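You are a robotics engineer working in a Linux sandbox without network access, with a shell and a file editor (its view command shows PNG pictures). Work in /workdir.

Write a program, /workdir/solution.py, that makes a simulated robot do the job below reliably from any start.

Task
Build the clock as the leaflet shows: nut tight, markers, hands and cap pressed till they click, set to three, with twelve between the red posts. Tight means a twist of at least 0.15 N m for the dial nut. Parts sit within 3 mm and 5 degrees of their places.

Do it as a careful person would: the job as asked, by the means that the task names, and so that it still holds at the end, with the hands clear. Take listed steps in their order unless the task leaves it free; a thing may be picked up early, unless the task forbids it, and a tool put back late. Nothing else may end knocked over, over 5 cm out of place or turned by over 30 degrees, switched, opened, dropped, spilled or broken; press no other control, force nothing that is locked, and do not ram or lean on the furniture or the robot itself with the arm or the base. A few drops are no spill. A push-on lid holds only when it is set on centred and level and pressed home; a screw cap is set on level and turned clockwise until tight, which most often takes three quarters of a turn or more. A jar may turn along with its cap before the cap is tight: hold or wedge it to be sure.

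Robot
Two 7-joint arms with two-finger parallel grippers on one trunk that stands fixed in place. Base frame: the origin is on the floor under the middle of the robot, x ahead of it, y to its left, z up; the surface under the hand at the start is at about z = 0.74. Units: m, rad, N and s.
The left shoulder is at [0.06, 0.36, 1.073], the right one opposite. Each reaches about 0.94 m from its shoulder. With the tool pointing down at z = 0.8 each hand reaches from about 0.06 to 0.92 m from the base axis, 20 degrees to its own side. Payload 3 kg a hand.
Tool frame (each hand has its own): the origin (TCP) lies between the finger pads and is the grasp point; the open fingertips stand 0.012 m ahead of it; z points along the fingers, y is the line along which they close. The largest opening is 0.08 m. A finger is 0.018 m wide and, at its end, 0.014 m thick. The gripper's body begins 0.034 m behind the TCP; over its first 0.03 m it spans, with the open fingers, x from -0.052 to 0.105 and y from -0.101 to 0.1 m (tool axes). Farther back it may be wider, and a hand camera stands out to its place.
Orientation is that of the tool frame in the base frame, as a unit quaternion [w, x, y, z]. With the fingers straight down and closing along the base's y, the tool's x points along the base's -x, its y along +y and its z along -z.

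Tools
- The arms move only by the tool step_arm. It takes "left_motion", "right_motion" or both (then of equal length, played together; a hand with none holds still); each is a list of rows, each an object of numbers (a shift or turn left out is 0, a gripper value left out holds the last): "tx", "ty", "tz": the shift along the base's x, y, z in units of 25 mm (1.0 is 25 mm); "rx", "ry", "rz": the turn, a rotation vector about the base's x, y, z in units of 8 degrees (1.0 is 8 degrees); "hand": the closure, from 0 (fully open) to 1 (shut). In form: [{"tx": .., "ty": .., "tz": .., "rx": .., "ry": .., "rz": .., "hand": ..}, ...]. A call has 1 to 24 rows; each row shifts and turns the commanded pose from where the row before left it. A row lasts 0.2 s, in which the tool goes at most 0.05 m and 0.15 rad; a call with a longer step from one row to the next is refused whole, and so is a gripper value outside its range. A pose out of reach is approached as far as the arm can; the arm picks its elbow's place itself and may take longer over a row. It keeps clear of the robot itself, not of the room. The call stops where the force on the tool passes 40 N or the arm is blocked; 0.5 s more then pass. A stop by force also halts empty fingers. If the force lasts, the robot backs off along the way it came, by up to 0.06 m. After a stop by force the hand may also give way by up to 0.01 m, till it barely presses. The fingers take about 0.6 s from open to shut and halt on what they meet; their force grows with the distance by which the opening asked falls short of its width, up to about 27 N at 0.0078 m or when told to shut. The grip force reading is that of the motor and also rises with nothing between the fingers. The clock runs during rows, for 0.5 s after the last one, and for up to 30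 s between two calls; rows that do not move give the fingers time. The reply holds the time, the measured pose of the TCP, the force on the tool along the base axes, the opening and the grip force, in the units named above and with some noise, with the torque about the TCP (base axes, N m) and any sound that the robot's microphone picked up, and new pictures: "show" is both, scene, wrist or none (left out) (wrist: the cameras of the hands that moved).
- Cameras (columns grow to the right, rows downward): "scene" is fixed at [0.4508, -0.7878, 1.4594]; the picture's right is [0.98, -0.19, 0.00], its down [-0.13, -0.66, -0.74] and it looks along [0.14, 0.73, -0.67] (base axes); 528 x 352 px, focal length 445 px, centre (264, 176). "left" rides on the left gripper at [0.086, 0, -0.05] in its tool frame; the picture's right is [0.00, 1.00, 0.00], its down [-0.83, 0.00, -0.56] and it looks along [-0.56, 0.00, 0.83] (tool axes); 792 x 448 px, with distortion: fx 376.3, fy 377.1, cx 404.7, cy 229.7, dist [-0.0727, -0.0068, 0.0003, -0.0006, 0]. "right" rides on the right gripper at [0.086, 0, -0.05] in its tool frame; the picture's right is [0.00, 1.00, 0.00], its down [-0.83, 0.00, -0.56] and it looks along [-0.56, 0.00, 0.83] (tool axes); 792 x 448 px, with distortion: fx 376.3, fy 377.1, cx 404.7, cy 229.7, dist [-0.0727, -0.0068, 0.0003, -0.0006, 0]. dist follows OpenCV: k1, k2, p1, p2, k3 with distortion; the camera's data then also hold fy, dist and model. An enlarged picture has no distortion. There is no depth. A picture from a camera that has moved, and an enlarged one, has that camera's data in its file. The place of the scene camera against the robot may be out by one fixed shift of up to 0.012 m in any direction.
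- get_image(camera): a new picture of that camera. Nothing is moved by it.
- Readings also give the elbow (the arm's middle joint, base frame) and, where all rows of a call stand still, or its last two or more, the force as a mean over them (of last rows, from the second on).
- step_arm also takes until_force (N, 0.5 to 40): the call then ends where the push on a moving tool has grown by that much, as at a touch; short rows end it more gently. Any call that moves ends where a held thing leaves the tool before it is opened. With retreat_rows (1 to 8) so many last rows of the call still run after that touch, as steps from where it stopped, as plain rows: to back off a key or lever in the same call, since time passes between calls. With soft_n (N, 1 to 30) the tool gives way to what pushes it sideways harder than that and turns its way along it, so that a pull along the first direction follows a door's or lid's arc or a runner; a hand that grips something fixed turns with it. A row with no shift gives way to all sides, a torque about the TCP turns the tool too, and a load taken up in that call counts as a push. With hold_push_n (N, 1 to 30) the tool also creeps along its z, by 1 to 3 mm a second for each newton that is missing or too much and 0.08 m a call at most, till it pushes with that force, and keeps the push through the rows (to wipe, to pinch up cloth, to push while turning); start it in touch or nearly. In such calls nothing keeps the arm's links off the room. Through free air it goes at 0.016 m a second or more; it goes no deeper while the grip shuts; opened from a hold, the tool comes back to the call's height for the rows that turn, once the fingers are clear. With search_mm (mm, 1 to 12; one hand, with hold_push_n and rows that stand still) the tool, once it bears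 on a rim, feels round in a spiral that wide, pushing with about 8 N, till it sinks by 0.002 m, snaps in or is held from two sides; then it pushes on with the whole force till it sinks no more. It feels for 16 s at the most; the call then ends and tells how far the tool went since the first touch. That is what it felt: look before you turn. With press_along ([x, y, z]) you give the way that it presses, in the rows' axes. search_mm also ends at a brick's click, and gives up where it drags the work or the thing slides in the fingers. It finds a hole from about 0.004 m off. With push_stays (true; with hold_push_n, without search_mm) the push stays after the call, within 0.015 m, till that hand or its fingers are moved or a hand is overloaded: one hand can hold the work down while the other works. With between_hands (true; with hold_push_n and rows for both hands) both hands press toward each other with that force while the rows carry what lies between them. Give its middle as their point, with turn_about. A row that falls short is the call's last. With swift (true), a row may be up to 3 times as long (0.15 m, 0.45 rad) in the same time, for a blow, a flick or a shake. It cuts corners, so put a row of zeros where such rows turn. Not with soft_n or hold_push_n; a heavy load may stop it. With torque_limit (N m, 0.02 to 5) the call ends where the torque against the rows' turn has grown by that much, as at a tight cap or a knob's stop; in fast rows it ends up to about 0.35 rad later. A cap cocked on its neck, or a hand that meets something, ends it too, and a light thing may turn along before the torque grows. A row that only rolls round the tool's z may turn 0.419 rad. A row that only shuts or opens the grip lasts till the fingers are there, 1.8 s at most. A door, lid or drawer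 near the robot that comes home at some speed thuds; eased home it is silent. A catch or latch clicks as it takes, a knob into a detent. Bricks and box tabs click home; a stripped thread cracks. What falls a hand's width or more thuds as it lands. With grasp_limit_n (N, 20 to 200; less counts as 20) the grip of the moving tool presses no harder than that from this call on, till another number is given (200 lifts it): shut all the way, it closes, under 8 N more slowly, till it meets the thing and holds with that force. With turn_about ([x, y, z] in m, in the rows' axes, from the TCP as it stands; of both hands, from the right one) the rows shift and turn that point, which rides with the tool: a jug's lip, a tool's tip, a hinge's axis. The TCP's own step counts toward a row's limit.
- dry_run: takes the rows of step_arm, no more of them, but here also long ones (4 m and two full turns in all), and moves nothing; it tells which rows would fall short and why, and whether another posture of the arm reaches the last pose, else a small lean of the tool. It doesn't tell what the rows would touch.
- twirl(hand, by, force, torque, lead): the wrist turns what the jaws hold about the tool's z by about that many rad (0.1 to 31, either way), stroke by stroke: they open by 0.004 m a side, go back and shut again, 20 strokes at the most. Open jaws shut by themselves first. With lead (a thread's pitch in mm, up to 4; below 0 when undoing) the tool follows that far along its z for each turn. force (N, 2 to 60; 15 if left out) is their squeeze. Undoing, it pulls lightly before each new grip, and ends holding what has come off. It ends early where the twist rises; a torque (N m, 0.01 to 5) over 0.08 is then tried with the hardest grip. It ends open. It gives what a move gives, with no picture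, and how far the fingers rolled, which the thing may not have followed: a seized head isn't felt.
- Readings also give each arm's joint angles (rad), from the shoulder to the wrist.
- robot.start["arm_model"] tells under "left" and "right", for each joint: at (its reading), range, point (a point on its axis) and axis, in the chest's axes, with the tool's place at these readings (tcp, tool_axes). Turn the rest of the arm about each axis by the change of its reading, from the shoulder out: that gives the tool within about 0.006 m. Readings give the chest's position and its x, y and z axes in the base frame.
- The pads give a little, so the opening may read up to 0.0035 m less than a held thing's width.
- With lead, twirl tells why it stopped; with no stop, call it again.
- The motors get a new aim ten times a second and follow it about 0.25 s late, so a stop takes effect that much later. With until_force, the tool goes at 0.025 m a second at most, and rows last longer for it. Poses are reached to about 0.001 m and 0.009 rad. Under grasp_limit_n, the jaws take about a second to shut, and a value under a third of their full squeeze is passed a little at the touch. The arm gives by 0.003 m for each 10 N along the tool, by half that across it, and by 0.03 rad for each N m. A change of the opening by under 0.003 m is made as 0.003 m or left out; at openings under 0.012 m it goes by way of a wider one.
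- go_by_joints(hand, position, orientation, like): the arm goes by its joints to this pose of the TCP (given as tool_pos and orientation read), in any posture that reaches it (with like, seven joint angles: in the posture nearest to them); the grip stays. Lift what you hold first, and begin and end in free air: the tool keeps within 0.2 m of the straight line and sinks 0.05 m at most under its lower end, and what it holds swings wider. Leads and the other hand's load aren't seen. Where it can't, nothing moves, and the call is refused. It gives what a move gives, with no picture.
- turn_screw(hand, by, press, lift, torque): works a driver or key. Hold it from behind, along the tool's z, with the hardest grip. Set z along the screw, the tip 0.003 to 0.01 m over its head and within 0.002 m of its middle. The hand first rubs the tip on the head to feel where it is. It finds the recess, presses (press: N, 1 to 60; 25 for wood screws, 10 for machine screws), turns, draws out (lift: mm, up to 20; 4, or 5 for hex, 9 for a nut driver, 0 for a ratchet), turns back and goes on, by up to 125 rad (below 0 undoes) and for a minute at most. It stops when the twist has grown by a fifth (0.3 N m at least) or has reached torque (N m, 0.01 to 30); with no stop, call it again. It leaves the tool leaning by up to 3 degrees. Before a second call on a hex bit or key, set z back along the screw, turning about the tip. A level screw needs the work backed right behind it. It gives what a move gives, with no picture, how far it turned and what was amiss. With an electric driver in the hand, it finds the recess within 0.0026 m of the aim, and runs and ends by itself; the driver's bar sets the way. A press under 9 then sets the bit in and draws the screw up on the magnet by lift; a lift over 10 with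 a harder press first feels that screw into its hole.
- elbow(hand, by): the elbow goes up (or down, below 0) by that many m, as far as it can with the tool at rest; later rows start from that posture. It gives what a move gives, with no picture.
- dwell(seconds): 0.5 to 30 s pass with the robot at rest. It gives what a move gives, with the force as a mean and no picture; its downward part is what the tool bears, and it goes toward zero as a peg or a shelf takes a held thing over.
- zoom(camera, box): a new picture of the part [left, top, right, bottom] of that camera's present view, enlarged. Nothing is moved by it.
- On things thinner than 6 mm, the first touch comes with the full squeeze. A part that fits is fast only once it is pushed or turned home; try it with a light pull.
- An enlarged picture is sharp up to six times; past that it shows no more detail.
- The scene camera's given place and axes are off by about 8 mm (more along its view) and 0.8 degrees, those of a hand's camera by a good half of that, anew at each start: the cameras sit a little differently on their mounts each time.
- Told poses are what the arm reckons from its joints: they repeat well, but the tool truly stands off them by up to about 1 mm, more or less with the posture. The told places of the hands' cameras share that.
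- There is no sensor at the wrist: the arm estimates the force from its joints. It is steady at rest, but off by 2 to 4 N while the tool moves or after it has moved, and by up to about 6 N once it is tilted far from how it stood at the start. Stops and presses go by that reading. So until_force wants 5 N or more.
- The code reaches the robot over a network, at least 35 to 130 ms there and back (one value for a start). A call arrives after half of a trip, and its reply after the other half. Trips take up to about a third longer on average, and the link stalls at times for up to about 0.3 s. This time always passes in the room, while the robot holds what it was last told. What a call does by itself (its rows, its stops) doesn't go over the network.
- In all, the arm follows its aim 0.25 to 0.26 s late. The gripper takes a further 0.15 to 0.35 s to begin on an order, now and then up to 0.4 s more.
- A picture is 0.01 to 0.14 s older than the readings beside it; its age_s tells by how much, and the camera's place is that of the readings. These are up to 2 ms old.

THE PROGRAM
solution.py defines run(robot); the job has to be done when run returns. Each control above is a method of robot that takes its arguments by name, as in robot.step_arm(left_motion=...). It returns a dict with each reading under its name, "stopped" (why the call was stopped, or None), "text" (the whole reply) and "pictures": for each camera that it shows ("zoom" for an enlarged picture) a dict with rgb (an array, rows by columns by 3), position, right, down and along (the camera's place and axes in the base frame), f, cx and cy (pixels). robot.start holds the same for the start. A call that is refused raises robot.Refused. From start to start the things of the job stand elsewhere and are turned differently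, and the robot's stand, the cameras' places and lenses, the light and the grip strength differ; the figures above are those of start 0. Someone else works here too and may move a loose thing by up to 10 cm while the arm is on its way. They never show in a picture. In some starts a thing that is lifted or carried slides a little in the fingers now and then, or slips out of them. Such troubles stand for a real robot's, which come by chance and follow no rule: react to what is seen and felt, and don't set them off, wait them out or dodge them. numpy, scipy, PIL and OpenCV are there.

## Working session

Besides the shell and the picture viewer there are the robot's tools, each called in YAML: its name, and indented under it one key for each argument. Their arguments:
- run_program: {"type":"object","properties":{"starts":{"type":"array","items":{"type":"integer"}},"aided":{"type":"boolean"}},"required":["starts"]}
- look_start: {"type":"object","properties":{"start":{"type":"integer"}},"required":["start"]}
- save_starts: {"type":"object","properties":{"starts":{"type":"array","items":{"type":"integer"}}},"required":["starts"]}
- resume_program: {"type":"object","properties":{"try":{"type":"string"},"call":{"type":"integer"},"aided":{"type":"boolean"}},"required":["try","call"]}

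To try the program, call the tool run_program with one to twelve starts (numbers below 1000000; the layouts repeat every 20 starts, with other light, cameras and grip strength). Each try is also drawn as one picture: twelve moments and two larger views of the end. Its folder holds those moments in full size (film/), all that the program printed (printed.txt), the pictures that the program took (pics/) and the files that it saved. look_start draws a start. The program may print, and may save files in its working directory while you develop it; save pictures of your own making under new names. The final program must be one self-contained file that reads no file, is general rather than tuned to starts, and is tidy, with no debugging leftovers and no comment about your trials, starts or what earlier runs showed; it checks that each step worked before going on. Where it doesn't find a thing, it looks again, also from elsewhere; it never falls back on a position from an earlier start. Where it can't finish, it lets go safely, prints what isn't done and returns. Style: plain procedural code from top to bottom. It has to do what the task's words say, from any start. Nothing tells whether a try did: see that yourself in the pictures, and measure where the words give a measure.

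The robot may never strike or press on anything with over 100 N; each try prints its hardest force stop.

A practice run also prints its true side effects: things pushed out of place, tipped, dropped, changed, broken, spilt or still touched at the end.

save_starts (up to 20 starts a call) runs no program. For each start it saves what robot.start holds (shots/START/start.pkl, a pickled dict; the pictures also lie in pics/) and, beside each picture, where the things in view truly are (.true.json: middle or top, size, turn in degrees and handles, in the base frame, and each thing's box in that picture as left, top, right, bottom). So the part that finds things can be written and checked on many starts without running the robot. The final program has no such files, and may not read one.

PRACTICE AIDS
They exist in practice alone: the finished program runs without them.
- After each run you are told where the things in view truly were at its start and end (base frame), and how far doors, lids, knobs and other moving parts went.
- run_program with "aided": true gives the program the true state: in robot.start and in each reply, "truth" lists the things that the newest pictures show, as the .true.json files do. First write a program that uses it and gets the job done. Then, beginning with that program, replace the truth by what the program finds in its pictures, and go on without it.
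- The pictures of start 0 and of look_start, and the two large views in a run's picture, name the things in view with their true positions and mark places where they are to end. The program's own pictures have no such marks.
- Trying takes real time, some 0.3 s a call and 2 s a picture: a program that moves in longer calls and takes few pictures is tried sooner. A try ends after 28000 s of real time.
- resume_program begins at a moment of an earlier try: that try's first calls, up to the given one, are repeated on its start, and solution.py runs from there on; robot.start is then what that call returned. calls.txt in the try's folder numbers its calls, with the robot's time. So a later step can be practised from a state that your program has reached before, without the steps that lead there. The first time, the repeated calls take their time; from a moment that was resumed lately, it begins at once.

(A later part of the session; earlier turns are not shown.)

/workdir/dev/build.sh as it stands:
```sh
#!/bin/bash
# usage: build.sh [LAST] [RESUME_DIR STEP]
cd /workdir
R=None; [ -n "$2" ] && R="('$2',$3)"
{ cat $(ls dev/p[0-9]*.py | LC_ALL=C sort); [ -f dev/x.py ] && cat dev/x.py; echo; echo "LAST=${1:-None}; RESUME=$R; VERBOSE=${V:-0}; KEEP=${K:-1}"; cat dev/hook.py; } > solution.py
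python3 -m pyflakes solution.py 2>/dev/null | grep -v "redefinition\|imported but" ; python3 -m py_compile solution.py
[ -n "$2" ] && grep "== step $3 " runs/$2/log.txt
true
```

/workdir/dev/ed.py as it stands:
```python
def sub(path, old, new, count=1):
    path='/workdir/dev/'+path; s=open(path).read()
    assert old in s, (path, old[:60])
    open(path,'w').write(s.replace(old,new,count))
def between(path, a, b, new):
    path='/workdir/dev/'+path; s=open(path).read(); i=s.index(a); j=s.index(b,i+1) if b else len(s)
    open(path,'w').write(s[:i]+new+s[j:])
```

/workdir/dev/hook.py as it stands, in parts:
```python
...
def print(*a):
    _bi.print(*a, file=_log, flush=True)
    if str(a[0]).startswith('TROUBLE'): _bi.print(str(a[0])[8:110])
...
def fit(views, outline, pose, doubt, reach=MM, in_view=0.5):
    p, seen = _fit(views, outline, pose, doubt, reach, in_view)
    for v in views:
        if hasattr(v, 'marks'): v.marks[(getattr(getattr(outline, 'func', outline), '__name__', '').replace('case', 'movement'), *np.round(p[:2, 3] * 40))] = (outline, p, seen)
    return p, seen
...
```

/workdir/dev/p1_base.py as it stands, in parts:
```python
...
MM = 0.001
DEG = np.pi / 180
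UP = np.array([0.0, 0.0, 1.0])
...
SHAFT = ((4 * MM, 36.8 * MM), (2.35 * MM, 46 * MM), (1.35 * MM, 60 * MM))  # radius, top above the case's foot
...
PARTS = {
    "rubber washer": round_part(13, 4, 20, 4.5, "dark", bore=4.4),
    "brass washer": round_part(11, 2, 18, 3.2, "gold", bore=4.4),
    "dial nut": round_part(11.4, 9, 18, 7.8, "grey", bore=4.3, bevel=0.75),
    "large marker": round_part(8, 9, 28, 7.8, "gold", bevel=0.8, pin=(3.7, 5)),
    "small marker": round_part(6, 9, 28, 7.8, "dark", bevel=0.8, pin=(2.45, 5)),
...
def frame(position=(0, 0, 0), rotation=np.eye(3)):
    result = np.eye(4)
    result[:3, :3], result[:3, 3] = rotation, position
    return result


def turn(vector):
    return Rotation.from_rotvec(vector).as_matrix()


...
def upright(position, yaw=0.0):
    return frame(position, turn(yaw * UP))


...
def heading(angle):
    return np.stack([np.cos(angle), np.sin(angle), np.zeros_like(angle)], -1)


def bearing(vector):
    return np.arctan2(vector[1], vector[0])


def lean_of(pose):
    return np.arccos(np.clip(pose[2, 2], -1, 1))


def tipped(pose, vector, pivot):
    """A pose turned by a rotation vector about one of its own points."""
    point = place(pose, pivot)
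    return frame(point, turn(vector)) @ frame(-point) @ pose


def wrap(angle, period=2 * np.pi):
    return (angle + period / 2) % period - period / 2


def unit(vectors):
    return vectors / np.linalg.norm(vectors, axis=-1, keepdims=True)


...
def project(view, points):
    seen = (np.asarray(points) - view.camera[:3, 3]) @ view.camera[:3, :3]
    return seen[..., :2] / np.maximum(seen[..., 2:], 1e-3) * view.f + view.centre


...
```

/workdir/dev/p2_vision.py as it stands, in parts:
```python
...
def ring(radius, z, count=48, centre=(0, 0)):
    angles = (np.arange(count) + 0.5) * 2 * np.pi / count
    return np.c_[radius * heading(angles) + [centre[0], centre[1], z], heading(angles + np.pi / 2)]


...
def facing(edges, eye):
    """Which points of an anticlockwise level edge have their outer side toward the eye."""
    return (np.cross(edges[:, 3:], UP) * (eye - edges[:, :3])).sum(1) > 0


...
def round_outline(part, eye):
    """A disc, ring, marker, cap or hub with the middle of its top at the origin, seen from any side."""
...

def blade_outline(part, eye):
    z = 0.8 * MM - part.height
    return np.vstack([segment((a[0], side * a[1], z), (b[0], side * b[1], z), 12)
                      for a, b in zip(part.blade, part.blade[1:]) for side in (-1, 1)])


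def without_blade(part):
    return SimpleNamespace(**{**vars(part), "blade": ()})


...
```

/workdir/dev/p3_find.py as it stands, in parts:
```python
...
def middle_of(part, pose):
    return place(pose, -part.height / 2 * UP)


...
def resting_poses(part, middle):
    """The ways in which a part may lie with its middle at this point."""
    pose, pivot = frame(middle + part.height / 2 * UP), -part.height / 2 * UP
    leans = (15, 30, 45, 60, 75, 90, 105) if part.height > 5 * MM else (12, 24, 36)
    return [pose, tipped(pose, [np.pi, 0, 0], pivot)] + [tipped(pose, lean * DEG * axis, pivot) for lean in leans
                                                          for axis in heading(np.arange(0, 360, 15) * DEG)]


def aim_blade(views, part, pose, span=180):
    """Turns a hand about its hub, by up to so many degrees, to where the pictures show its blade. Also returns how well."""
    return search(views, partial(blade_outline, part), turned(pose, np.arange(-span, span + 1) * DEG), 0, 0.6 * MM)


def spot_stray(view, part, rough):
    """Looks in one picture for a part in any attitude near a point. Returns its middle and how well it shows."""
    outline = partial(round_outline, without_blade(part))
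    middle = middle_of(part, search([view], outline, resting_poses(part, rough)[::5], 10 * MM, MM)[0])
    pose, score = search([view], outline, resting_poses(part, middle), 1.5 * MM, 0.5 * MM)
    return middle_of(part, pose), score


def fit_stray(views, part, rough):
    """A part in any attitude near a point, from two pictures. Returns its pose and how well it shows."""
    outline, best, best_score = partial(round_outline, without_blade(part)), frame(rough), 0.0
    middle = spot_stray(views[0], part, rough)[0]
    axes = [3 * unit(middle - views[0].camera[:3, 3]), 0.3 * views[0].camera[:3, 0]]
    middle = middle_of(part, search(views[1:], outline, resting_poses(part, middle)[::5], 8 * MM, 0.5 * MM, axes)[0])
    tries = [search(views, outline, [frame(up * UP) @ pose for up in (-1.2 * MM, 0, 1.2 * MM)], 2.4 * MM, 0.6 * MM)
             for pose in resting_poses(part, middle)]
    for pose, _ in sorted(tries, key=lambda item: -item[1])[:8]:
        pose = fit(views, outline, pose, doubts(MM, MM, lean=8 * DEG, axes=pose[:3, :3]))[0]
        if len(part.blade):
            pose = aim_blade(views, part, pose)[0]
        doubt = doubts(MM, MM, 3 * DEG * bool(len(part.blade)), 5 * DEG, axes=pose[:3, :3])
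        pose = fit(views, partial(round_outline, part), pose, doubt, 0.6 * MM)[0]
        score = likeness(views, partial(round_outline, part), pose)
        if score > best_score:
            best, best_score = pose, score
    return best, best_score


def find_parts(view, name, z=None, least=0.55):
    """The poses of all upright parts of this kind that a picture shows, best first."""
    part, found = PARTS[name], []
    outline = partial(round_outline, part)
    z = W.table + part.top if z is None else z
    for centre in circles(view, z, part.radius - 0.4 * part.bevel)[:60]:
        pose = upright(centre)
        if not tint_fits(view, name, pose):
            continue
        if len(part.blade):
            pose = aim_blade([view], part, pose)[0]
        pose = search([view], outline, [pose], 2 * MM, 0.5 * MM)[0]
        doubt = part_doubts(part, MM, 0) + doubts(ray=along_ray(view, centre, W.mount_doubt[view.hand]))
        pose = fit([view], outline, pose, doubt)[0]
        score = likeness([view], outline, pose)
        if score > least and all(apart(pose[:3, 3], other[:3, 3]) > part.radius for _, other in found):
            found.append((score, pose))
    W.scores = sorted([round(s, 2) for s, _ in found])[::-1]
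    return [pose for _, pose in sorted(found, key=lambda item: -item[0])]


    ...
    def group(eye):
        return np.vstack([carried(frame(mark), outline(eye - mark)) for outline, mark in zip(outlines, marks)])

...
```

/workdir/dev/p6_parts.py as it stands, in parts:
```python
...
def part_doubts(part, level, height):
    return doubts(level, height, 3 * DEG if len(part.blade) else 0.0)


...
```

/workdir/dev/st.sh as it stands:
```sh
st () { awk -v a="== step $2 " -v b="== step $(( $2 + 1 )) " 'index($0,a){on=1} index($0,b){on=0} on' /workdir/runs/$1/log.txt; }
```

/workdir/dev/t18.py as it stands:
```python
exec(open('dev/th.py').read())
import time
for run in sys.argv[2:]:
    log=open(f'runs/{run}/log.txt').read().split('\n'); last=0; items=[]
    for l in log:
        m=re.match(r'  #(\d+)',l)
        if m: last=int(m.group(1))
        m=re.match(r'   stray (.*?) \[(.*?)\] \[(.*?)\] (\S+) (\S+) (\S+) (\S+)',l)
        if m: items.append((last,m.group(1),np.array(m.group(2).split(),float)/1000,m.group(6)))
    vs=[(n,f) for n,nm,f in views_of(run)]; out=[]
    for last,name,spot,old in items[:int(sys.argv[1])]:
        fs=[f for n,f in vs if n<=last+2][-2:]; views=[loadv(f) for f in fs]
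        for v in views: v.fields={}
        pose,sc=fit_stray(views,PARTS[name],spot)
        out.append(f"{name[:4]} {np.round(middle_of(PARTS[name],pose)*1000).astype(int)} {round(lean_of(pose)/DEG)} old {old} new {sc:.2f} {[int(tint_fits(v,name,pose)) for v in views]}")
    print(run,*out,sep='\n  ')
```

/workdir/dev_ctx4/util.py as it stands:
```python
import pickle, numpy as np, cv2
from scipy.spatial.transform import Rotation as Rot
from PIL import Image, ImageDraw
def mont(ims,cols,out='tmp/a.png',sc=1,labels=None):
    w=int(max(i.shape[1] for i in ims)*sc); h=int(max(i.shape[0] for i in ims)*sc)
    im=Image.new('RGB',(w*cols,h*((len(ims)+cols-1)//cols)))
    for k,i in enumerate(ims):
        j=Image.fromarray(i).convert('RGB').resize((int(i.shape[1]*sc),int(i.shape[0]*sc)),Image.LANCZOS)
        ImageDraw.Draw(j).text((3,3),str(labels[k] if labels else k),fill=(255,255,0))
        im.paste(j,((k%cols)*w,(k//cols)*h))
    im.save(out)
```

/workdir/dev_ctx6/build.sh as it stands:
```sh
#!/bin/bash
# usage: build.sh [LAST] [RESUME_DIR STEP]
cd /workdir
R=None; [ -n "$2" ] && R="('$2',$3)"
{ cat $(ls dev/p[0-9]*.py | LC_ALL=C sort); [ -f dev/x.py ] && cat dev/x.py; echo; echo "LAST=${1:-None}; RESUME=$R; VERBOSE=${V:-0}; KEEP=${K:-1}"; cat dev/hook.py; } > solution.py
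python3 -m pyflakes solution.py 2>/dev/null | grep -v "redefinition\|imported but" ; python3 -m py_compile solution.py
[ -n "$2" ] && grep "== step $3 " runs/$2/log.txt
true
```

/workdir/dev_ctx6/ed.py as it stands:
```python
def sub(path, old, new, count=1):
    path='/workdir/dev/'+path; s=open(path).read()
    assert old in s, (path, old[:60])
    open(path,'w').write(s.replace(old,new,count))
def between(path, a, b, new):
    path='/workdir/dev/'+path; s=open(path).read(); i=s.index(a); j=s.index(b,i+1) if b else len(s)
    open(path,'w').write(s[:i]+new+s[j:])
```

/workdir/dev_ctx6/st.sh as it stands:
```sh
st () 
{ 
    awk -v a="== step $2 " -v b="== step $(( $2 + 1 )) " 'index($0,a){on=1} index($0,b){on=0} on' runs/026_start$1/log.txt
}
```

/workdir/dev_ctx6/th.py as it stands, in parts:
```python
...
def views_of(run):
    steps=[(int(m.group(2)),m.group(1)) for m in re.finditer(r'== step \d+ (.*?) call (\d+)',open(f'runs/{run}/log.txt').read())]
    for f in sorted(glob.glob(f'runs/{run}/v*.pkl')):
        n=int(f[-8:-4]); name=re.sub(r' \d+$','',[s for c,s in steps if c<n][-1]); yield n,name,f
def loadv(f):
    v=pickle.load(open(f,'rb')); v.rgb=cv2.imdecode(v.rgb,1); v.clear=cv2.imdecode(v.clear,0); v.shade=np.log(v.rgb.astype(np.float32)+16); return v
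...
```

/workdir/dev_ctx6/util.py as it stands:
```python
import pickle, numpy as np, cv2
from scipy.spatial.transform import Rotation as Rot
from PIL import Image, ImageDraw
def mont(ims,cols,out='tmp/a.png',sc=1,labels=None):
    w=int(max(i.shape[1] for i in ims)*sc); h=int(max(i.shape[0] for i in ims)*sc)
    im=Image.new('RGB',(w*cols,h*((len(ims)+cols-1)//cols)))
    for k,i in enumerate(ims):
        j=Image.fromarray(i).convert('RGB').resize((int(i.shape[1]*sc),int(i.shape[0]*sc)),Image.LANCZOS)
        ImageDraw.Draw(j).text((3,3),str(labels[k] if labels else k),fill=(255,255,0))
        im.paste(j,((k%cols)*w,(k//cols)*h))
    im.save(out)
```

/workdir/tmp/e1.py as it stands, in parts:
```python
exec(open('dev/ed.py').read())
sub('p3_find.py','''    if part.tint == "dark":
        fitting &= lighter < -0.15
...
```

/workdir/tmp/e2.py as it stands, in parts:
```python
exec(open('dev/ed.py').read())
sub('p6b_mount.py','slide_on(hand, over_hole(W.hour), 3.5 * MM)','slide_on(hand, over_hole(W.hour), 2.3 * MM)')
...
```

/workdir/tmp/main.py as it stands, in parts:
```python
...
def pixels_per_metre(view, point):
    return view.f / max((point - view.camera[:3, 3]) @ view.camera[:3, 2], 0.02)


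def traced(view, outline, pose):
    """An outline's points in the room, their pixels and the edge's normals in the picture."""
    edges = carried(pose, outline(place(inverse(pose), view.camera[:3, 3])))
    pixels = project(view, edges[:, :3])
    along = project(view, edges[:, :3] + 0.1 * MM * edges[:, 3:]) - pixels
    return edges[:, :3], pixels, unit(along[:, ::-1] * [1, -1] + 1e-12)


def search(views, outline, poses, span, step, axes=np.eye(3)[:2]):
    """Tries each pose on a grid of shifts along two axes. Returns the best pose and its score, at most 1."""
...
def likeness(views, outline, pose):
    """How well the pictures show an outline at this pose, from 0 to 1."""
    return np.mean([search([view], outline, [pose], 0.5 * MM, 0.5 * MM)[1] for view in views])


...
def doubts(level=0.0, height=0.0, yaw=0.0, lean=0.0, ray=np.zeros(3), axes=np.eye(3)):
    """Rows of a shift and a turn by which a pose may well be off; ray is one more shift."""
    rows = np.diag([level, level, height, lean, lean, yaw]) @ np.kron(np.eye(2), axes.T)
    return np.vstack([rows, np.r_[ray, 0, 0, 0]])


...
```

View /workdir/tmp/a.png

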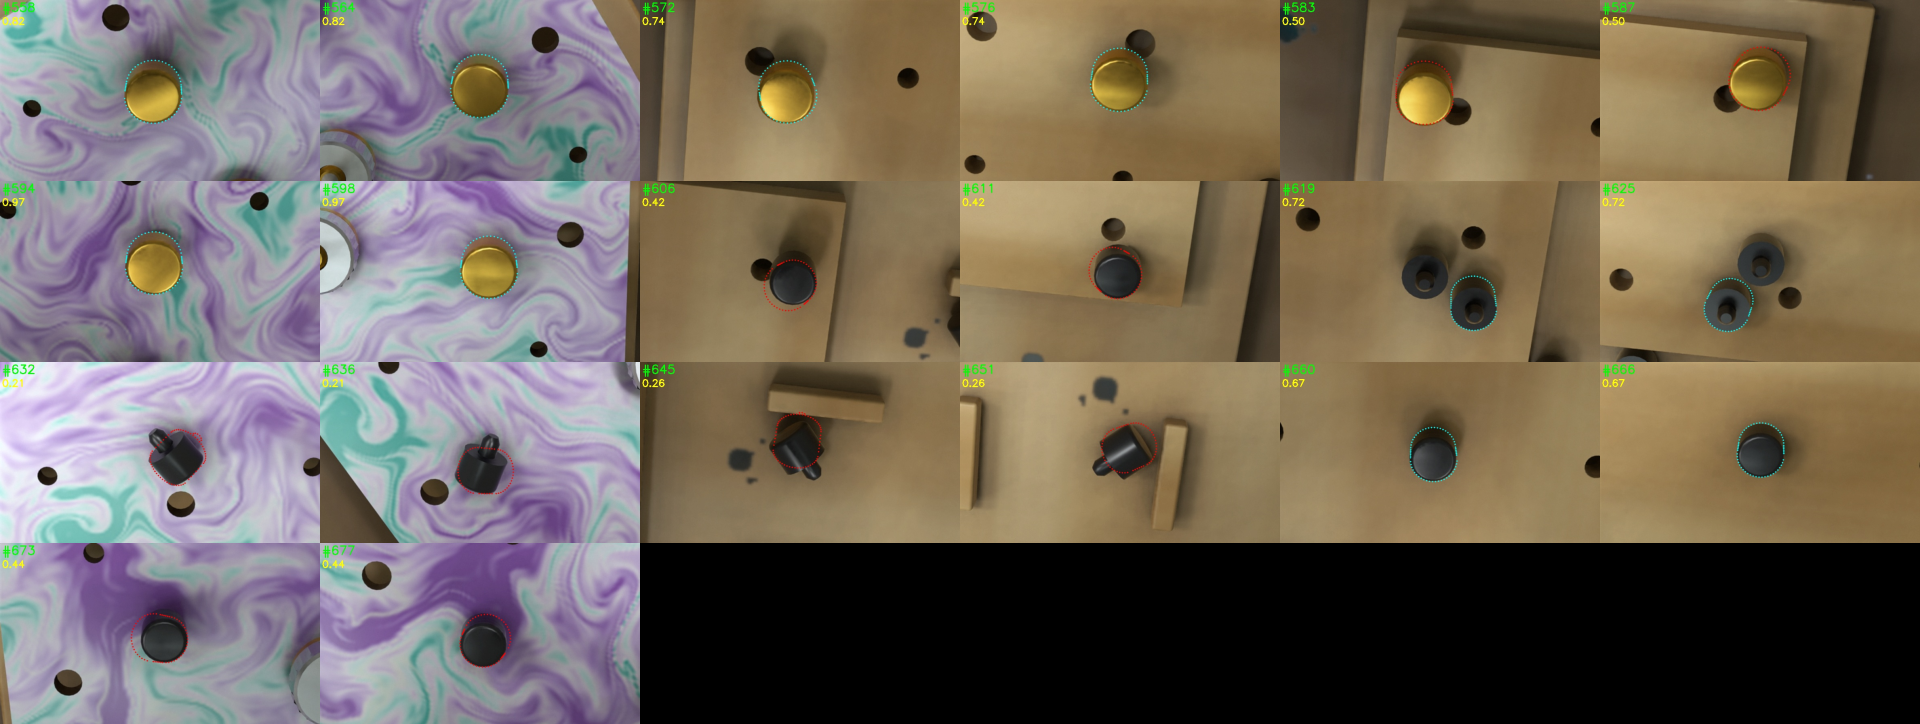

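```bash
cd /workdir; cat dev/data.py | head -20; cat > dev/t19.py <<'E'
exec(open('dev/th.py').read())
import time
CASES=[('033_start50',558,564,'large marker',(461,-121,810),0),('033_start50',572,576,'large marker',(384,128,768.5),0),('033_start50',583,587,'large marker',(377,234,768.5),0),
('033_start50',606,611,'small marker',(482,216,768.5),0),('033_start50',619,625,'small marker',(450,116,763.5),180),('033_start50',632,636,'small marker',(567,-119,807),90),
('033_start50',645,651,'small marker',(534,194,755),90),('033_start50',660,666,'small marker',(425,174,763.5),0),('033_start50',673,677,'small marker',(497,-165,810.5),0),
('032_start50',605,609,'small marker',(456,-157,807),90),('032_start50',636,640,'small marker',(421,-66,805.5),180)]
def case_views(c):
    vs=[loadv(f'runs/{c[0]}/v{n:04d}.pkl') for n in c[1:3]]
    for v in vs: v.fields={}
    return vs
if __name__=='__main__':
  for c in CASES:
    if c[5]!=90: continue
    views=case_views(c); part=PARTS[c[3]]; mid=np.array(c[4])/1000; o=partial(round_outline,part)
    poses=[tipped(frame(mid+(part.height/2+dz*MM)*UP),np.pi/2*heading(a*DEG),-part.height/2*UP) for a in range(0,360,6) for dz in (-1,0,1)]
    t=time.time(); p,s=search(views,o,poses,4*MM,0.5*MM); p2,seen=fit(views,o,p,doubts(MM,MM,lean=5*DEG,axes=p[:3,:3]),0.6*MM)
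    print(c,np.round(middle_of(part,p2)*1000,1),round(lean_of(p2)/DEG),round(bearing(-p2[:,2])/DEG),round(s,2),round(likeness(views,o,p2),2),round(seen,2),round(time.time()-t,1))
E
dev/build.sh >/dev/null; python3 dev/t19.py
```

```text
import sys,glob,pickle; sys.path.insert(0,'dev')
from util import mont
def load_main():
    src=''.join(open(f).read() for f in sorted(glob.glob('dev/p[0-9]*.py')))
    open('tmp/main.py','w').write(src)
    return src
load_main(); sys.path.insert(0,'tmp')
from main import *
def load(s,run='007'):
    d=pickle.load(open(f'runs/{run}_start{s}/data.pkl','rb'))
    for t,v in d['views']:
        v.rgb=cv2.imdecode(v.rgb,1); v.clear=cv2.imdecode(v.clear,0); v.shade=np.log(v.rgb.astype(np.float32)+16)
    W.mount=dict(d['mount']); W.table=TABLE_Z; W.mount_doubt={h:8*MM for h in HANDS}
    for t,v in d['views']:
        v.tool[:3,3]=v.read[:3,3]; v.camera=v.tool@W.mount[v.hand]
    return d
STARTS=[1,3,4,10,14,18]
def rgb_of(v): return np.clip(np.exp(v.shade)-16,0,255).astype('u1')
def draw(v,items,im=None,r=1):
    im=rgb_of(v).copy() if im is None else im
('033_start50', 632, 636, 'small marker', (567, -119, 807), 90) [ 569.  -117.1  805.4] 92 -140 0.76 0.79 0.81 0.4
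('033_start50', 645, 651, 'small marker', (534, 194, 755), 90) [532.2 195.9 754.9] 91 -56 0.65 0.67 0.78 0.3
('032_start50', 605, 609, 'small marker', (456, -157, 807), 90) [ 457.4 -157.   805.2] 92 -178 0.72 0.73 0.82 0.4
```

```bash
cd /workdir; sed -n 20,40p dev/data.py; cat > dev/t20.py <<'E'
__name__='x'; exec(open('dev/t19.py').read())
def crop(v,o,p,part,size=330):
    c=project(v,middle_of(part,p)); r=14*MM*pixels_per_metre(v,p[:3,3]); k=size/(2*r)
    M=np.array([[k,0,size/2-k*c[0]],[0,k,size/2-k*c[1]]]); im=cv2.warpAffine((255*(v.rgb/255.)**0.6).astype('u1'),M,(size,size),flags=cv2.INTER_CUBIC)
    for q in traced(v,o,p)[1]:
        q=M@[q[0],q[1],1]; cv2.circle(im,(int(q[0]*16),int(q[1]*16)),18,(255,0,0),-1,cv2.LINE_AA,4)
    return im
def sheet(ims,cols):
    while len(ims)%cols: ims.append(0*ims[0])
    cv2.imwrite('tmp/a.png',np.vstack([np.hstack(ims[i:i+cols]) for i in range(0,len(ims),cols)])[...,::-1])
if len(sys.argv)>1 and sys.argv[1]=='a':
  ims=[]
  for c in CASES:
    if c[5]!=90: continue
    views=case_views(c); part=PARTS[c[3]]; mid=np.array(c[4])/1000; o=partial(round_outline,part)
    poses=[tipped(frame(mid+(part.height/2+dz*MM)*UP),np.pi/2*heading(a*DEG),-part.height/2*UP) for a in range(0,360,6) for dz in (-1,0,1)]
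    p,s=search(views,o,poses,4*MM,0.5*MM); p2,seen=fit(views,o,p,doubts(MM,MM,lean=5*DEG,axes=p[:3,:3]),0.6*MM)
    ims+=[crop(v,o,p2,part,400) for v in views]
  sheet(ims,3)
E
python3 dev/t20.py a
```

```text
    im=rgb_of(v).copy() if im is None else im
    for outline,pose in items:
        pts,px,n=traced(v,outline,pose)
        for p in px:
            if np.abs(p).max()<5000: cv2.circle(im,(int(round(p[0]*16)),int(round(p[1]*16))),r*16,(0,255,255),-1,cv2.LINE_AA,4)
    return im
def ring_outline(r): return lambda eye: ring(r,0,24)
np.set_printoptions(suppress=True,linewidth=170)
import json
def truth_of(s):
    T={}
    for f in glob.glob(f'shots/{s}/pics/*.true.json'):
        d=json.load(open(f))
        for t in (d if isinstance(d,list) else d.get('things',d)):
            if t not in T.setdefault(t['name'],[]): T[t['name']].append(t)
    return T
def tune(make,p0,items,reach=(2*MM,MM,.6*MM,.5*MM)):
    """make(p)->outline ; items: (views,pose,doubt). p in mm"""
    p=np.array(p0,float); xs=[np.zeros(len(d)) for _,_,d in items]
    def pose_of(pose,d,x):
        sh,sp=(x@d).reshape(2,3); return frame(pose[:3,3]+sh,turn(sp)@pose[:3,:3])
```

View /workdir/tmp/a.png

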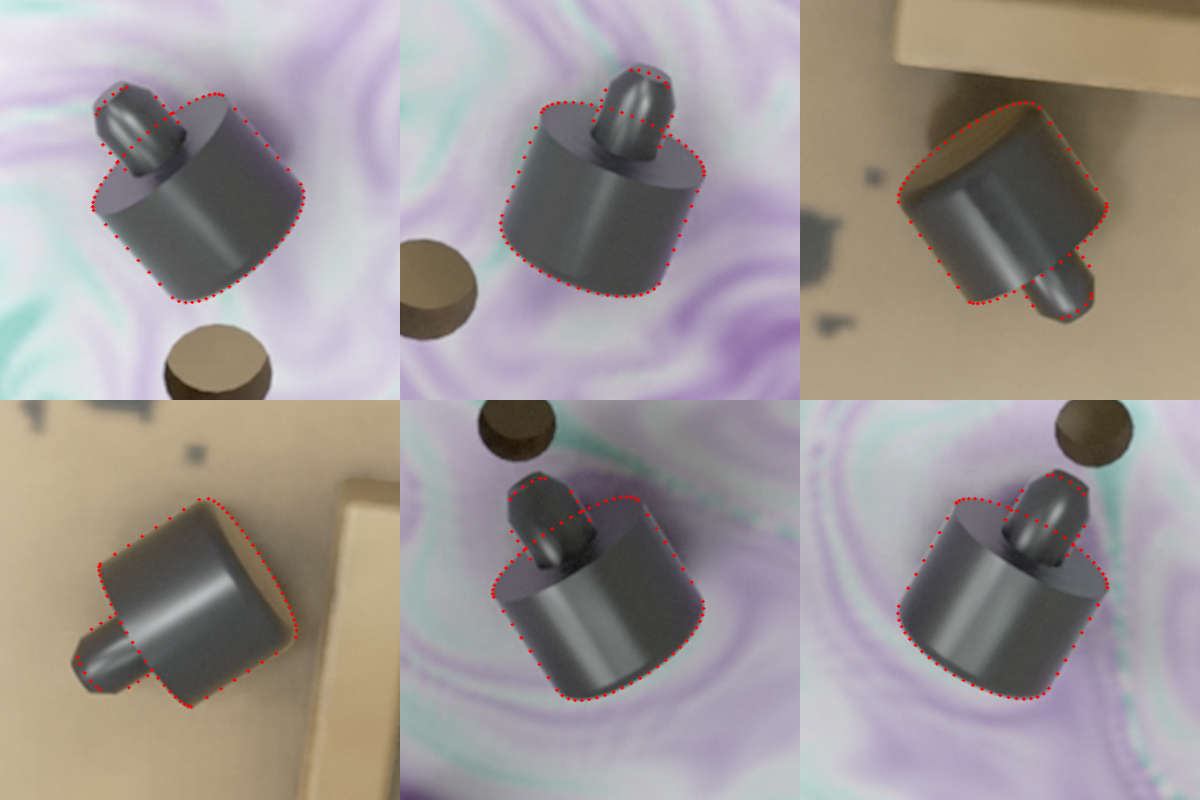

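```bash
cd /workdir; cat > tmp/e3.py <<'E'
exec(open('dev/ed.py').read())
sub('p2_vision.py','''def blade_outline(part, eye):''','''def fallen_outline(part, eye):
    """A part without its blade, with the inner edges that tell its top from its foot."""
    edges = [round_outline(without_blade(part), eye)]
    if part.bore:
        return edges[0]
    if eye[2] < -part.height:
        foot = ring(part.radius, -part.height)
        edges.append(foot[facing(foot, eye)])
    elif eye[2] > 0 and not part.dome:
        top = ring(part.radius - part.bevel / 2, -part.bevel / 2)
        edges.append(top[facing(top, eye)])
    if part.pin and eye[2] < -part.height - part.pin:
        base, tip = ring(part.pin_radius, -part.height, 24), ring(part.pin_radius - MM, -part.height - part.pin, 12)
        edges += [base[facing(base, eye)], tip[facing(tip, eye)]]
    return np.vstack(edges)


def blade_outline(part, eye):''')
between('p3_find.py','def spot_stray','def find_parts','''def spot_stray(view, part, rough):
    """Looks in one picture for a part in any attitude near a point. Returns its middle and how well it shows."""
    outline = partial(round_outline, without_blade(part))
    middle = middle_of(part, search([view], outline, resting_poses(part, rough)[::3], 10 * MM, MM)[0])
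    pose, score = search([view], outline, resting_poses(part, middle), 1.5 * MM, 0.5 * MM)
    return middle_of(part, pose), score


def evidence(views, outline, pose):
    """How many of an outline's points the pictures bear out, less a toll for each; unlike a share, it favours more detail."""
    return sum((likeness([view], outline, pose) - 0.3) * len(traced(view, outline, pose)[0]) for view in views)


def fit_stray(views, part, rough):
    """A part in any attitude near a point, from two pictures. Returns its pose and how well it shows."""
    outline, tries, fits = partial(fallen_outline, part), [], []
    middle = spot_stray(views[0], part, rough)[0]
    axes = [5 * unit(middle - views[0].camera[:3, 3]), 0.3 * views[0].camera[:3, 0]]
    for pose in resting_poses(part, middle):
        pose = search(views[:1], outline, [pose], 4 * MM, 0.5 * MM)[0]
        tries.append(search(views, outline, [pose], 4 * MM, 0.25 * MM, axes)[0])
    for pose in sorted(tries, key=lambda pose: -evidence(views, outline, pose))[:8]:
        for reach in (MM, 0.6 * MM):
            pose = fit(views, outline, pose, doubts(MM, MM, lean=6 * DEG, axes=pose[:3, :3]), reach)[0]
        fits += [pose, pose @ frame(-part.height * UP, turn([np.pi, 0, 0]))]
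    if len(part.blade):
        outline = partial(round_outline, part)
        fits = [aim_blade(views, part, pose)[0] for pose in fits]
        fits = [fit(views, outline, pose, doubts(MM, MM, 3 * DEG, 5 * DEG, axes=pose[:3, :3]), 0.6 * MM)[0] for pose in fits]
    best = max(fits, key=partial(evidence, views, outline))
    return best, likeness(views, partial(round_outline, part), best)


''')
E
python3 tmp/e3.py; cat > dev/t21.py <<'E'
exec(open('dev/t20.py').read())
ims=[]; rng=np.random.default_rng(0)
for c in CASES:
    views=case_views(c); part=PARTS[c[3]]; mid=np.array(c[4])/1000
    t=time.time(); p,s=fit_stray(views,part,mid+rng.normal(0,3*MM,3)); o=partial(fallen_outline,part)
    fl=p@frame(-part.height*UP,turn([np.pi,0,0]))
    print(c[1],c[4],c[5],'->',np.round(middle_of(part,p)*1000,1),round(lean_of(p)/DEG),round(bearing(-p[:,2])/DEG),round(s,2),round(evidence(views,o,p)),round(evidence(views,o,fl)),round(time.time()-t,1))
    ims+=[crop(v,o,p,part,240) for v in views]
sheet(ims,8)
E
python3 dev/t21.py
```

```text
558 (461, -121, 810) 0 -> [ 460.2 -121.   809.3] 0 21 0.87 88 76 2.1
572 (384, 128, 768.5) 0 -> [383.3 127.5 768.4] 4 166 0.84 77 64 2.1
583 (377, 234, 768.5) 0 -> [376.6 234.  768.9] 1 179 0.8 78 60 2.0
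606 (482, 216, 768.5) 0 -> [481.6 216.  768.6] 0 -72 0.84 85 70 1.8
619 (450, 116, 763.5) 180 -> [450.  115.8 763.9] 180 -177 0.74 99 81 2.0
632 (567, -119, 807) 90 -> [ 569.  -117.1  805.4] 92 -141 0.79 64 48 2.1
645 (534, 194, 755) 90 -> [532.2 195.9 754.8] 91 -56 0.67 53 32 2.4
660 (425, 174, 763.5) 0 -> [423.9 174.9 764.2] 14 113 0.89 92 79 2.6
673 (497, -165, 810.5) 0 -> [ 496.8 -164.2  809.4] 2 -145 0.89 86 71 2.5
605 (456, -157, 807) 90 -> [ 457.5 -157.   805.3] 92 -179 0.73 50 37 2.3
636 (421, -66, 805.5) 180 -> [421.3 -66.3 805. ] 179 22 0.73 85 69 2.2
```

```bash
cd /workdir; cat > tmp/e4.py <<'E'
exec(open('dev/ed.py').read())
between('p3_find.py','    for pose in sorted(tries, key=lambda pose: -evidence','def find_parts','''    leaning_tries = sorted(tries, key=lambda pose: -evidence(views, outline, pose))[:8]
    for pose, lean in [(tries[0], 0.0), *((pose, 6 * DEG) for pose in leaning_tries)]:
        for reach in (MM, 0.6 * MM):
            pose = fit(views, outline, pose, doubts(MM, MM, lean=lean, axes=pose[:3, :3]), reach)[0]
        fits += [pose, pose @ frame(-part.height * UP, turn([np.pi, 0, 0]))]
    if len(part.blade):
        outline = partial(round_outline, part)
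        fits = [aim_blade(views, part, pose)[0] for pose in fits]
        fits = [fit(views, outline, pose, doubts(MM, MM, 3 * DEG, 3 * DEG, axes=pose[:3, :3]), 0.6 * MM)[0] for pose in fits]
    best = max(fits, key=lambda pose: evidence(views, outline, pose) * (1.1 if abs(wrap(lean_of(pose), np.pi / 2)) < 4 * DEG else 1))
    return best, likeness(views, partial(round_outline, part), best)


''')
E
python3 tmp/e4.py; python3 dev/t21.py; grep -l "   stray" runs/02[0-9]*/log.txt; sed -i 's/^import time/import time; W.movement=frame()/' dev/t18.py; python3 dev/t18.py 7 $(grep -l "   stray" runs/02[0-9]*/log.txt | cut -d/ -f2)
```

```text
558 (461, -121, 810) 0 -> [ 460.2 -121.   809.3] 0 21 0.87 88 76 2.1
572 (384, 128, 768.5) 0 -> [383.  127.7 768.7] 0 -180 0.85 79 60 2.1
583 (377, 234, 768.5) 0 -> [376.6 234.  768.9] 0 -180 0.82 80 60 2.1
606 (482, 216, 768.5) 0 -> [481.6 216.  768.6] 0 -72 0.84 85 70 2.1
619 (450, 116, 763.5) 180 -> [450.4 115.9 763.5] 180 90 0.74 100 78 1.9
632 (567, -119, 807) 90 -> [ 569.  -117.1  805.4] 92 -141 0.79 64 48 2.3
645 (534, 194, 755) 90 -> [532.2 195.9 754.8] 91 -56 0.67 53 32 2.3
660 (425, 174, 763.5) 0 -> [424.  174.5 763.8] 0 -180 0.92 92 80 2.5
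673 (497, -165, 810.5) 0 -> [ 496.8 -164.2  809.4] 2 -145 0.89 86 71 2.6
605 (456, -157, 807) 90 -> [ 457.5 -157.   805.3] 92 -179 0.73 50 37 2.6
636 (421, -66, 805.5) 180 -> [421.3 -66.3 805. ] 179 22 0.73 85 69 2.5
runs/025_start26/log.txt
runs/025_start9/log.txt
runs/026_start21/log.txt
runs/026_start24/log.txt
runs/026_start27/log.txt
runs/026_start30/log.txt
runs/026_start32/log.txt
runs/026_start33/log.txt
runs/029_start36/log.txt
runs/029_start37/log.txt
runs/029_start38/log.txt
runs/029_start47/log.txt
025_start26
  smal [480 -38 794] 87 old 0.17 new 0.32 [0, 0]
  smal [ 613 -203  757] 75 old 0.23 new 0.32 [0, 1]
  smal [466 -63 801] 73 old 0.16 new 0.32 [0, 0]
  smal [475   2 741] 73 old 0.31 new 0.27 [0, 0]
  smal [ 546 -267  752] 91 old 0.12 new 0.26 [1, 1]
  smal [ 587 -272  743] 76 old 0.26 new 0.23 [1, 1]
  smal [ 609 -275  743] 76 old 0.2 new 0.20 [1, 1]
025_start9
  dial [567 -79 806] 1 old 0.89 new 0.82 [1, 1]
026_start21
  rubb [610 216 743] 23 old 0.09 new 0.15 [1, 1]
  rubb [516 110 742] 14 old 0.18 new 0.12 [1, 1]
  rubb [577 109 747] 142 old 0.15 new 0.17 [1, 1]
  rubb [446 110 748] 178 old 0.07 new 0.11 [1, 1]
  rubb [390  85 739] 170 old 0.09 new 0.12 [1, 1]
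  rubb [601  -7 752] 23 old 0.07 new 0.12 [1, 1]
  rubb [547 110 740] 156 old 0.2 new 0.26 [1, 1]
026_start24
  cap [604  60 804] 180 old 0.61 new 0.92 [1, 1]
  cap [611  90 757] 72 old 0.58 new 0.54 [1, 1]
  cap [600 121 744] 88 old 0.26 new 0.25 [0, 0]
  cap [625 115 758] 88 old 0.29 new 0.24 [0, 0]
  cap [604  61 804] 180 old 0.68 new 0.91 [1, 1]
  cap [605  82 757] 73 old 0.36 new 0.42 [0, 0]
  cap [622  93 772] 93 old 0.32 new 0.42 [0, 0]
026_start27
  rubb [665 266 739] 154 old 0.19 new 0.22 [1, 1]
  rubb [669 130 745] 175 old 0.14 new 0.13 [1, 1]
  rubb [623  -1 770] 155 old 0.28 new 0.11 [1, 1]
  rubb [559 -12 770] 37 old 0.25 new 0.14 [0, 1]
  rubb [475 -31 740] 35 old 0.31 new 0.17 [1, 1]
026_start30
  larg [387 225 762] 0 old 0.72 new 0.85 [1, 1]
  smal [459  76 763] 0 old 0.71 new 0.91 [1, 1]
  minu [618 118 753] 2 old 0.93 new 0.84 [1, 1]
  minu [ 497 -334  754] 73 old 0.33 new 0.34 [0, 0]
  minu [618 118 751] 2 old 0.96 new 0.84 [1, 1]
  minu [ 501 -336  743] 73 old 0.22 new 0.33 [0, 0]
  minu [ 557 -316  740] 97 old 0.34 new 0.35 [0, 0]
026_start32
  dial [ 540 -159  803] 77 old 0.14 new 0.21 [1, 1]
  dial [674 -80 788] 87 old 0.16 new 0.43 [1, 1]
  dial [ 510 -168  804] 93 old 0.43 new 0.49 [1, 1]
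  dial [ 669 -145  819] 87 old 0.14 new 0.29 [1, 1]
  dial [ 641 -178  791] 91 old 0.27 new 0.37 [1, 1]
  dial [672 -61 789] 89 old 0.3 new 0.48 [1, 1]
  dial [660 -14 802] 105 old 0.18 new 0.58 [0, 0]
026_start33
  cap [504 -35 805] 180 old 0.65 new 0.88 [1, 1]
  cap [ 694 -219  759] 15 old 0.14 new 0.01 [0, 0]
  cap [ 693 -192  763] 75 old 0.27 new 0.24 [0, 0]
  cap [674  11 764] 72 old 0.51 new 0.50 [1, 1]
  cap [691   9 774] 90 old 0.36 new 0.45 [0, 1]
  cap [501 395 742] 74 old 0.2 new 0.37 [1, 1]
  cap [658   1 770] 76 old 0.43 new 0.44 [1, 0]
029_start36
  rubb [753 409 766] 167 old 0.08 new 0.08 [0, 1]
  rubb [775 396 758] 26 old 0.06 new 0.08 [0, 1]
  rubb [778 389 759] 145 old 0.07 new 0.07 [0, 1]
  rubb [744 401 747] 167 old 0.1 new 0.09 [0, 1]
029_start37
  rubb [ 679 -190  744] 144 old 0.19 new 0.14 [0, 0]
  rubb [ 565 -229  750] 168 old 0.14 new 0.15 [0, 0]
  rubb [ 679 -191  747] 144 old 0.19 new 0.14 [0, 0]
  rubb [ 566 -228  752] 142 old 0.15 new 0.17 [0, 0]
  rubb [613  32 759] 37 old 0.25 new 0.26 [1, 1]
  rubb [ 565 -228  753] 23 old 0.16 new 0.16 [0, 0]
  rubb [ 680 -192  743] 36 old 0.17 new 0.15 [0, 0]
029_start38
  rubb [680 173 749] 14 old 0.16 new 0.15 [1, 1]
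  rubb [680 172 748] 168 old 0.16 new 0.14 [1, 1]
  rubb [680 172 748] 167 old 0.16 new 0.14 [1, 1]
  rubb [681 173 746] 28 old 0.15 new 0.16 [1, 1]
029_start47
  rubb [753 361 756] 156 old 0.08 new 0.07 [1, 1]
  rubb [765 347 753] 156 old 0.07 new 0.06 [0, 1]
```

```bash
cd /workdir; . dev/st.sh; for r in 026_start24 026_start33; do st $r 21 | cut -c1-170 | head -32 | grep -v "step_arm [0-9]*  [lr] .*w[0-9.]* $"; done
```

```text
== step 21 cap call 736 real 878 elbow y 0.39
  #737 t1189 step_arm 1{'hand': 0.7250000000000001}  l [681.6  -0.6 881.8] F[ 2.  0. -1.] w22.8 
   plan left 60 30
  #741 t1196 step_arm 7 {'until_force': 6.0} l [677.3 147.4 764.1] F[ 1. -0.  0.] w22.8 
  #742 t1198 step_arm 1{'hand': 1.0}  l [677.3 147.4 764. ] F[ 2. -1. -1.] w10.9 
   grip [-4.58 -0.01  5.68] 60 False
  #746 t1208 go_by_joints 0 [ 0.46  0.47  0.05  1.94 -0.04  0.73 -2.77] l [605.4  61.3 879.1] F[ 0. -2. -2.] w10.9 
  #749 t1214 step_arm 12 {'until_force': 6.0} l [605.4  60.4 815.5] F[-2. -1.  6.] w10.9 
   set down 30 [-0.49 -0.19 -1.59]
  #750 t1215 step_arm 1{'hand': 0.73875}  l [605.3  60.7 815.7] F[ 0. -2.  0.] w21.1 
  #755 t1225 go_by_joints 0 [0.38 0.57 0.08 1.53 0.12 1.38 0.41] l [610.   60.5 946.5] F[ 0.  0. -0.] w21.1 
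  #762 t1231 go_by_joints 0 [ 0.59  0.49 -0.04  1.77 -0.23  1.04 -0.82] l [605.5  54.4 915.6] F[ 2. -0. -2.] w21.1 
  #766 t1236 go_by_joints 0 [0.41 0.53 0.07 1.69 0.11 1.14 0.47] l [611.9  61.3 916.2] F[ 1. -1. -1.] w21.1 
   stray cap [605.01  60.8  805.37] [604.14  60.44 804.7 ] 177 -87 0.61 True
  #770 t1243 go_by_joints 0 [ 0.56  0.48 -0.04  1.9  -0.26  0.91 -0.88] l [600.2  88.  879.7] F[ 1.  0. -1.] w21.1 
== step 21 cap call 688 real 751 elbow y 0.36
  #689 t1010 step_arm 1{'hand': 0.7250000000000001}  l [585.9 -86.1 882.8] F[ 1.  1. -1.] w23.1 
   plan left 60 30
  #692 t1014 go_by_joints 0 [ 0.51  0.35 -0.01  1.89  0.    0.9   1.55] l [608.6  58.4 960. ] F[1. 1. 1.] w23.1 
  #696 t1020 step_arm 7 {'until_force': 6.0} l [608.9  58.  764.2] F[ 1. -0.  0.] w23.1 
  #697 t1022 step_arm 1{'hand': 1.0}  l [608.9  58.1 764.1] F[ 1. -0.  0.] w10.8 
   grip [-4.99  0.    4.83] 60 False
  #701 t1032 go_by_joints 0 [ 0.65  0.41  0.07  2.05 -0.04  0.69 -2.38] l [505.6 -35.2 879.7] F[ 1. -0.  0.] w10.8 
  #704 t1037 step_arm 12 {'until_force': 6.0} l [505.6 -35.1 816.6] F[ 0. -1.  2.] w10.8 stopped in row 12 (left hand): the force on the tool changed by as much as was as
   set down 30 [ 0.04 -0.13  0.48]
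  #705 t1038 step_arm 1{'hand': 0.74}  l [505.6 -35.  816.6] F[ 0. -0.  2.] w20.7 
  #710 t1048 go_by_joints 0 [0.55 0.41 0.12 1.75 0.2  1.29 0.58] l [502.5 -30.4 965.7] F[ 0. -0.  0.] w20.7 
  #717 t1053 go_by_joints 0 [ 0.75  0.41  0.01  1.84 -0.17  1.11 -0.5 ] l [506.4 -31.3 932.1] F[ 0. -0. -0.] w20.7 
  #721 t1058 go_by_joints 0 [0.59 0.38 0.09 1.91 0.2  1.03 0.78] l [500.8 -31.7 932. ] F[ 1.  1. -1.] w20.7 
   stray cap [504.06 -34.87 803.71] [503.81 -35.17 805.12] 2 -74 0.65 True
```

```bash
cd /workdir; ls runs/026_start33/v07[0-2]*.jpg runs/026_start24/v076*.jpg | tr '\n' ' '; cat > dev/t22.py <<'E'
exec(open('dev/t20.py').read())
ims=[]
for c in [('026_start33',719,723,'cap',(504,-35,804),0),('026_start24',764,768,'cap',(604,60,805),0)]:
    views=case_views(c); part=PARTS[c[3]]; mid=np.array(c[4])/1000
    p,s=fit_stray(views,part,mid); o=partial(fallen_outline,part)
    ims+=[crop(v,o,p,part,330) for v in views]
sheet(ims,4)
E
python3 dev/t22.py
```

```text
runs/026_start24/v0760.jpg runs/026_start24/v0764.jpg runs/026_start24/v0768.jpg runs/026_start33/v0715.jpg runs/026_start33/v0719.jpg runs/026_start33/v0723.jpg runs/026_start33/v0729.jpg 
```

View /workdir/tmp/a.png

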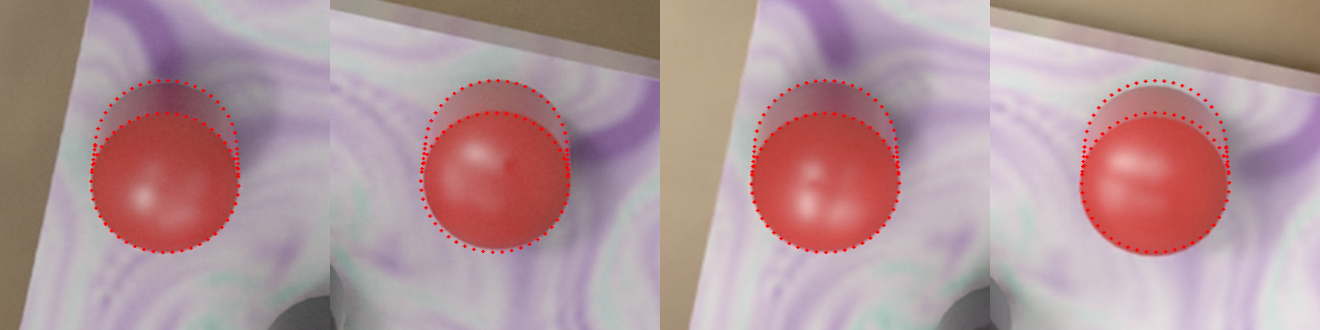

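```bash
cd /workdir; cat > tmp/e5.py <<'E'
exec(open('dev/ed.py').read())
sub('p2_vision.py','''        edges.append(foot[facing(foot, eye)])
    elif eye[2] > 0 and not part.dome:''','''        edges += [foot[facing(foot, eye)]] + [ring(SHAFT[-1][0], -part.height, 16)] * bool(part.dome)
    elif eye[2] > 0:''')
E
python3 tmp/e5.py; cat >> dev/t22.py <<'E'
for c in [('026_start33',719,723,'cap',(504,-35,804),0),('026_start24',764,768,'cap',(604,60,805),0)]:
    views=case_views(c); part=PARTS[c[3]]; mid=np.array(c[4])/1000
    p,s=fit_stray(views,part,mid); o=partial(fallen_outline,part); fl=p@frame(-part.height*UP,turn([np.pi,0,0]))
    print(np.round(middle_of(part,p)*1000,1),round(lean_of(p)/DEG),round(s,2),round(evidence(views,o,p)),round(evidence(views,o,fl)))
E
python3 dev/t22.py; grep "== step" runs/033_start50/log.txt; tail -5 runs/033_start50/log.txt | cut -c1-200
```

```text
[503.8 -35.1 805. ] 0 0.88 97 89
[604.1  60.4 803.9] 0 0.92 103 98
== step 7 scatter call 324 real 0 elbow y 0.00
== step 8 end call 685
  #679 t963 go_by_joints 0 [ 0.57 -0.03 -0.04  2.48  0.16  0.94  0.41] l [414.5 133.6 929.1] F[-0. -1. -2.] w20.4 
   LOST small marker
  #682 t966 step_arm 4  l [520.2  46.4 918.6] F[-1.  0. -1.] w20.4 
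   LOST cap
== step 8 end call 685
```

```bash
cd /workdir; cat > dev/t23.py <<'E'
exec(open('dev/t20.py').read())
for run in sys.argv[1:]:
    log=open(f'runs/{run}/log.txt').read().split('\n'); last=0; items=[]; prev=None
    for l in log:
        m=re.match(r'  #(\d+)',l)
        if m: last=int(m.group(1))
        m=re.match(r'   part (.*? marker) \[(.*?)\]',l)
        if m:
            if prev and last-prev==3: items.append((last,m.group(1),np.array(m.group(2).split(),float)/1000))
            prev=last
    vs=[(n,f) for n,nm,f in views_of(run)]; out=[]
    for last,name,top in items:
        views=[loadv(f) for f in [f for n,f in vs if n<=last+2][-2:]]; part=PARTS[name]
        for v in views: v.fields={}
        o=partial(fallen_outline,part); p=fit(views,partial(round_outline,part),upright(top),part_doubts(part,2*MM,3*MM),2*MM)[0]; fl=p@frame(-part.height*UP,turn([np.pi,0,0]))
        out.append(f"{name[0]}{evidence(views,o,fl)/evidence(views,o,p):.2f}")
    print(run,*out)
E
python3 dev/t23.py 032_start50 $(ls runs | grep ^026)
```

```text
032_start50 l0.81 l0.86 l0.86 l0.86 s0.75 s0.84 s0.85 s0.76 s0.77 s1.11 s0.96
026_start21
026_start22
026_start24
026_start25
026_start27
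026_start28
026_start30
026_start31
026_start32
026_start33
```

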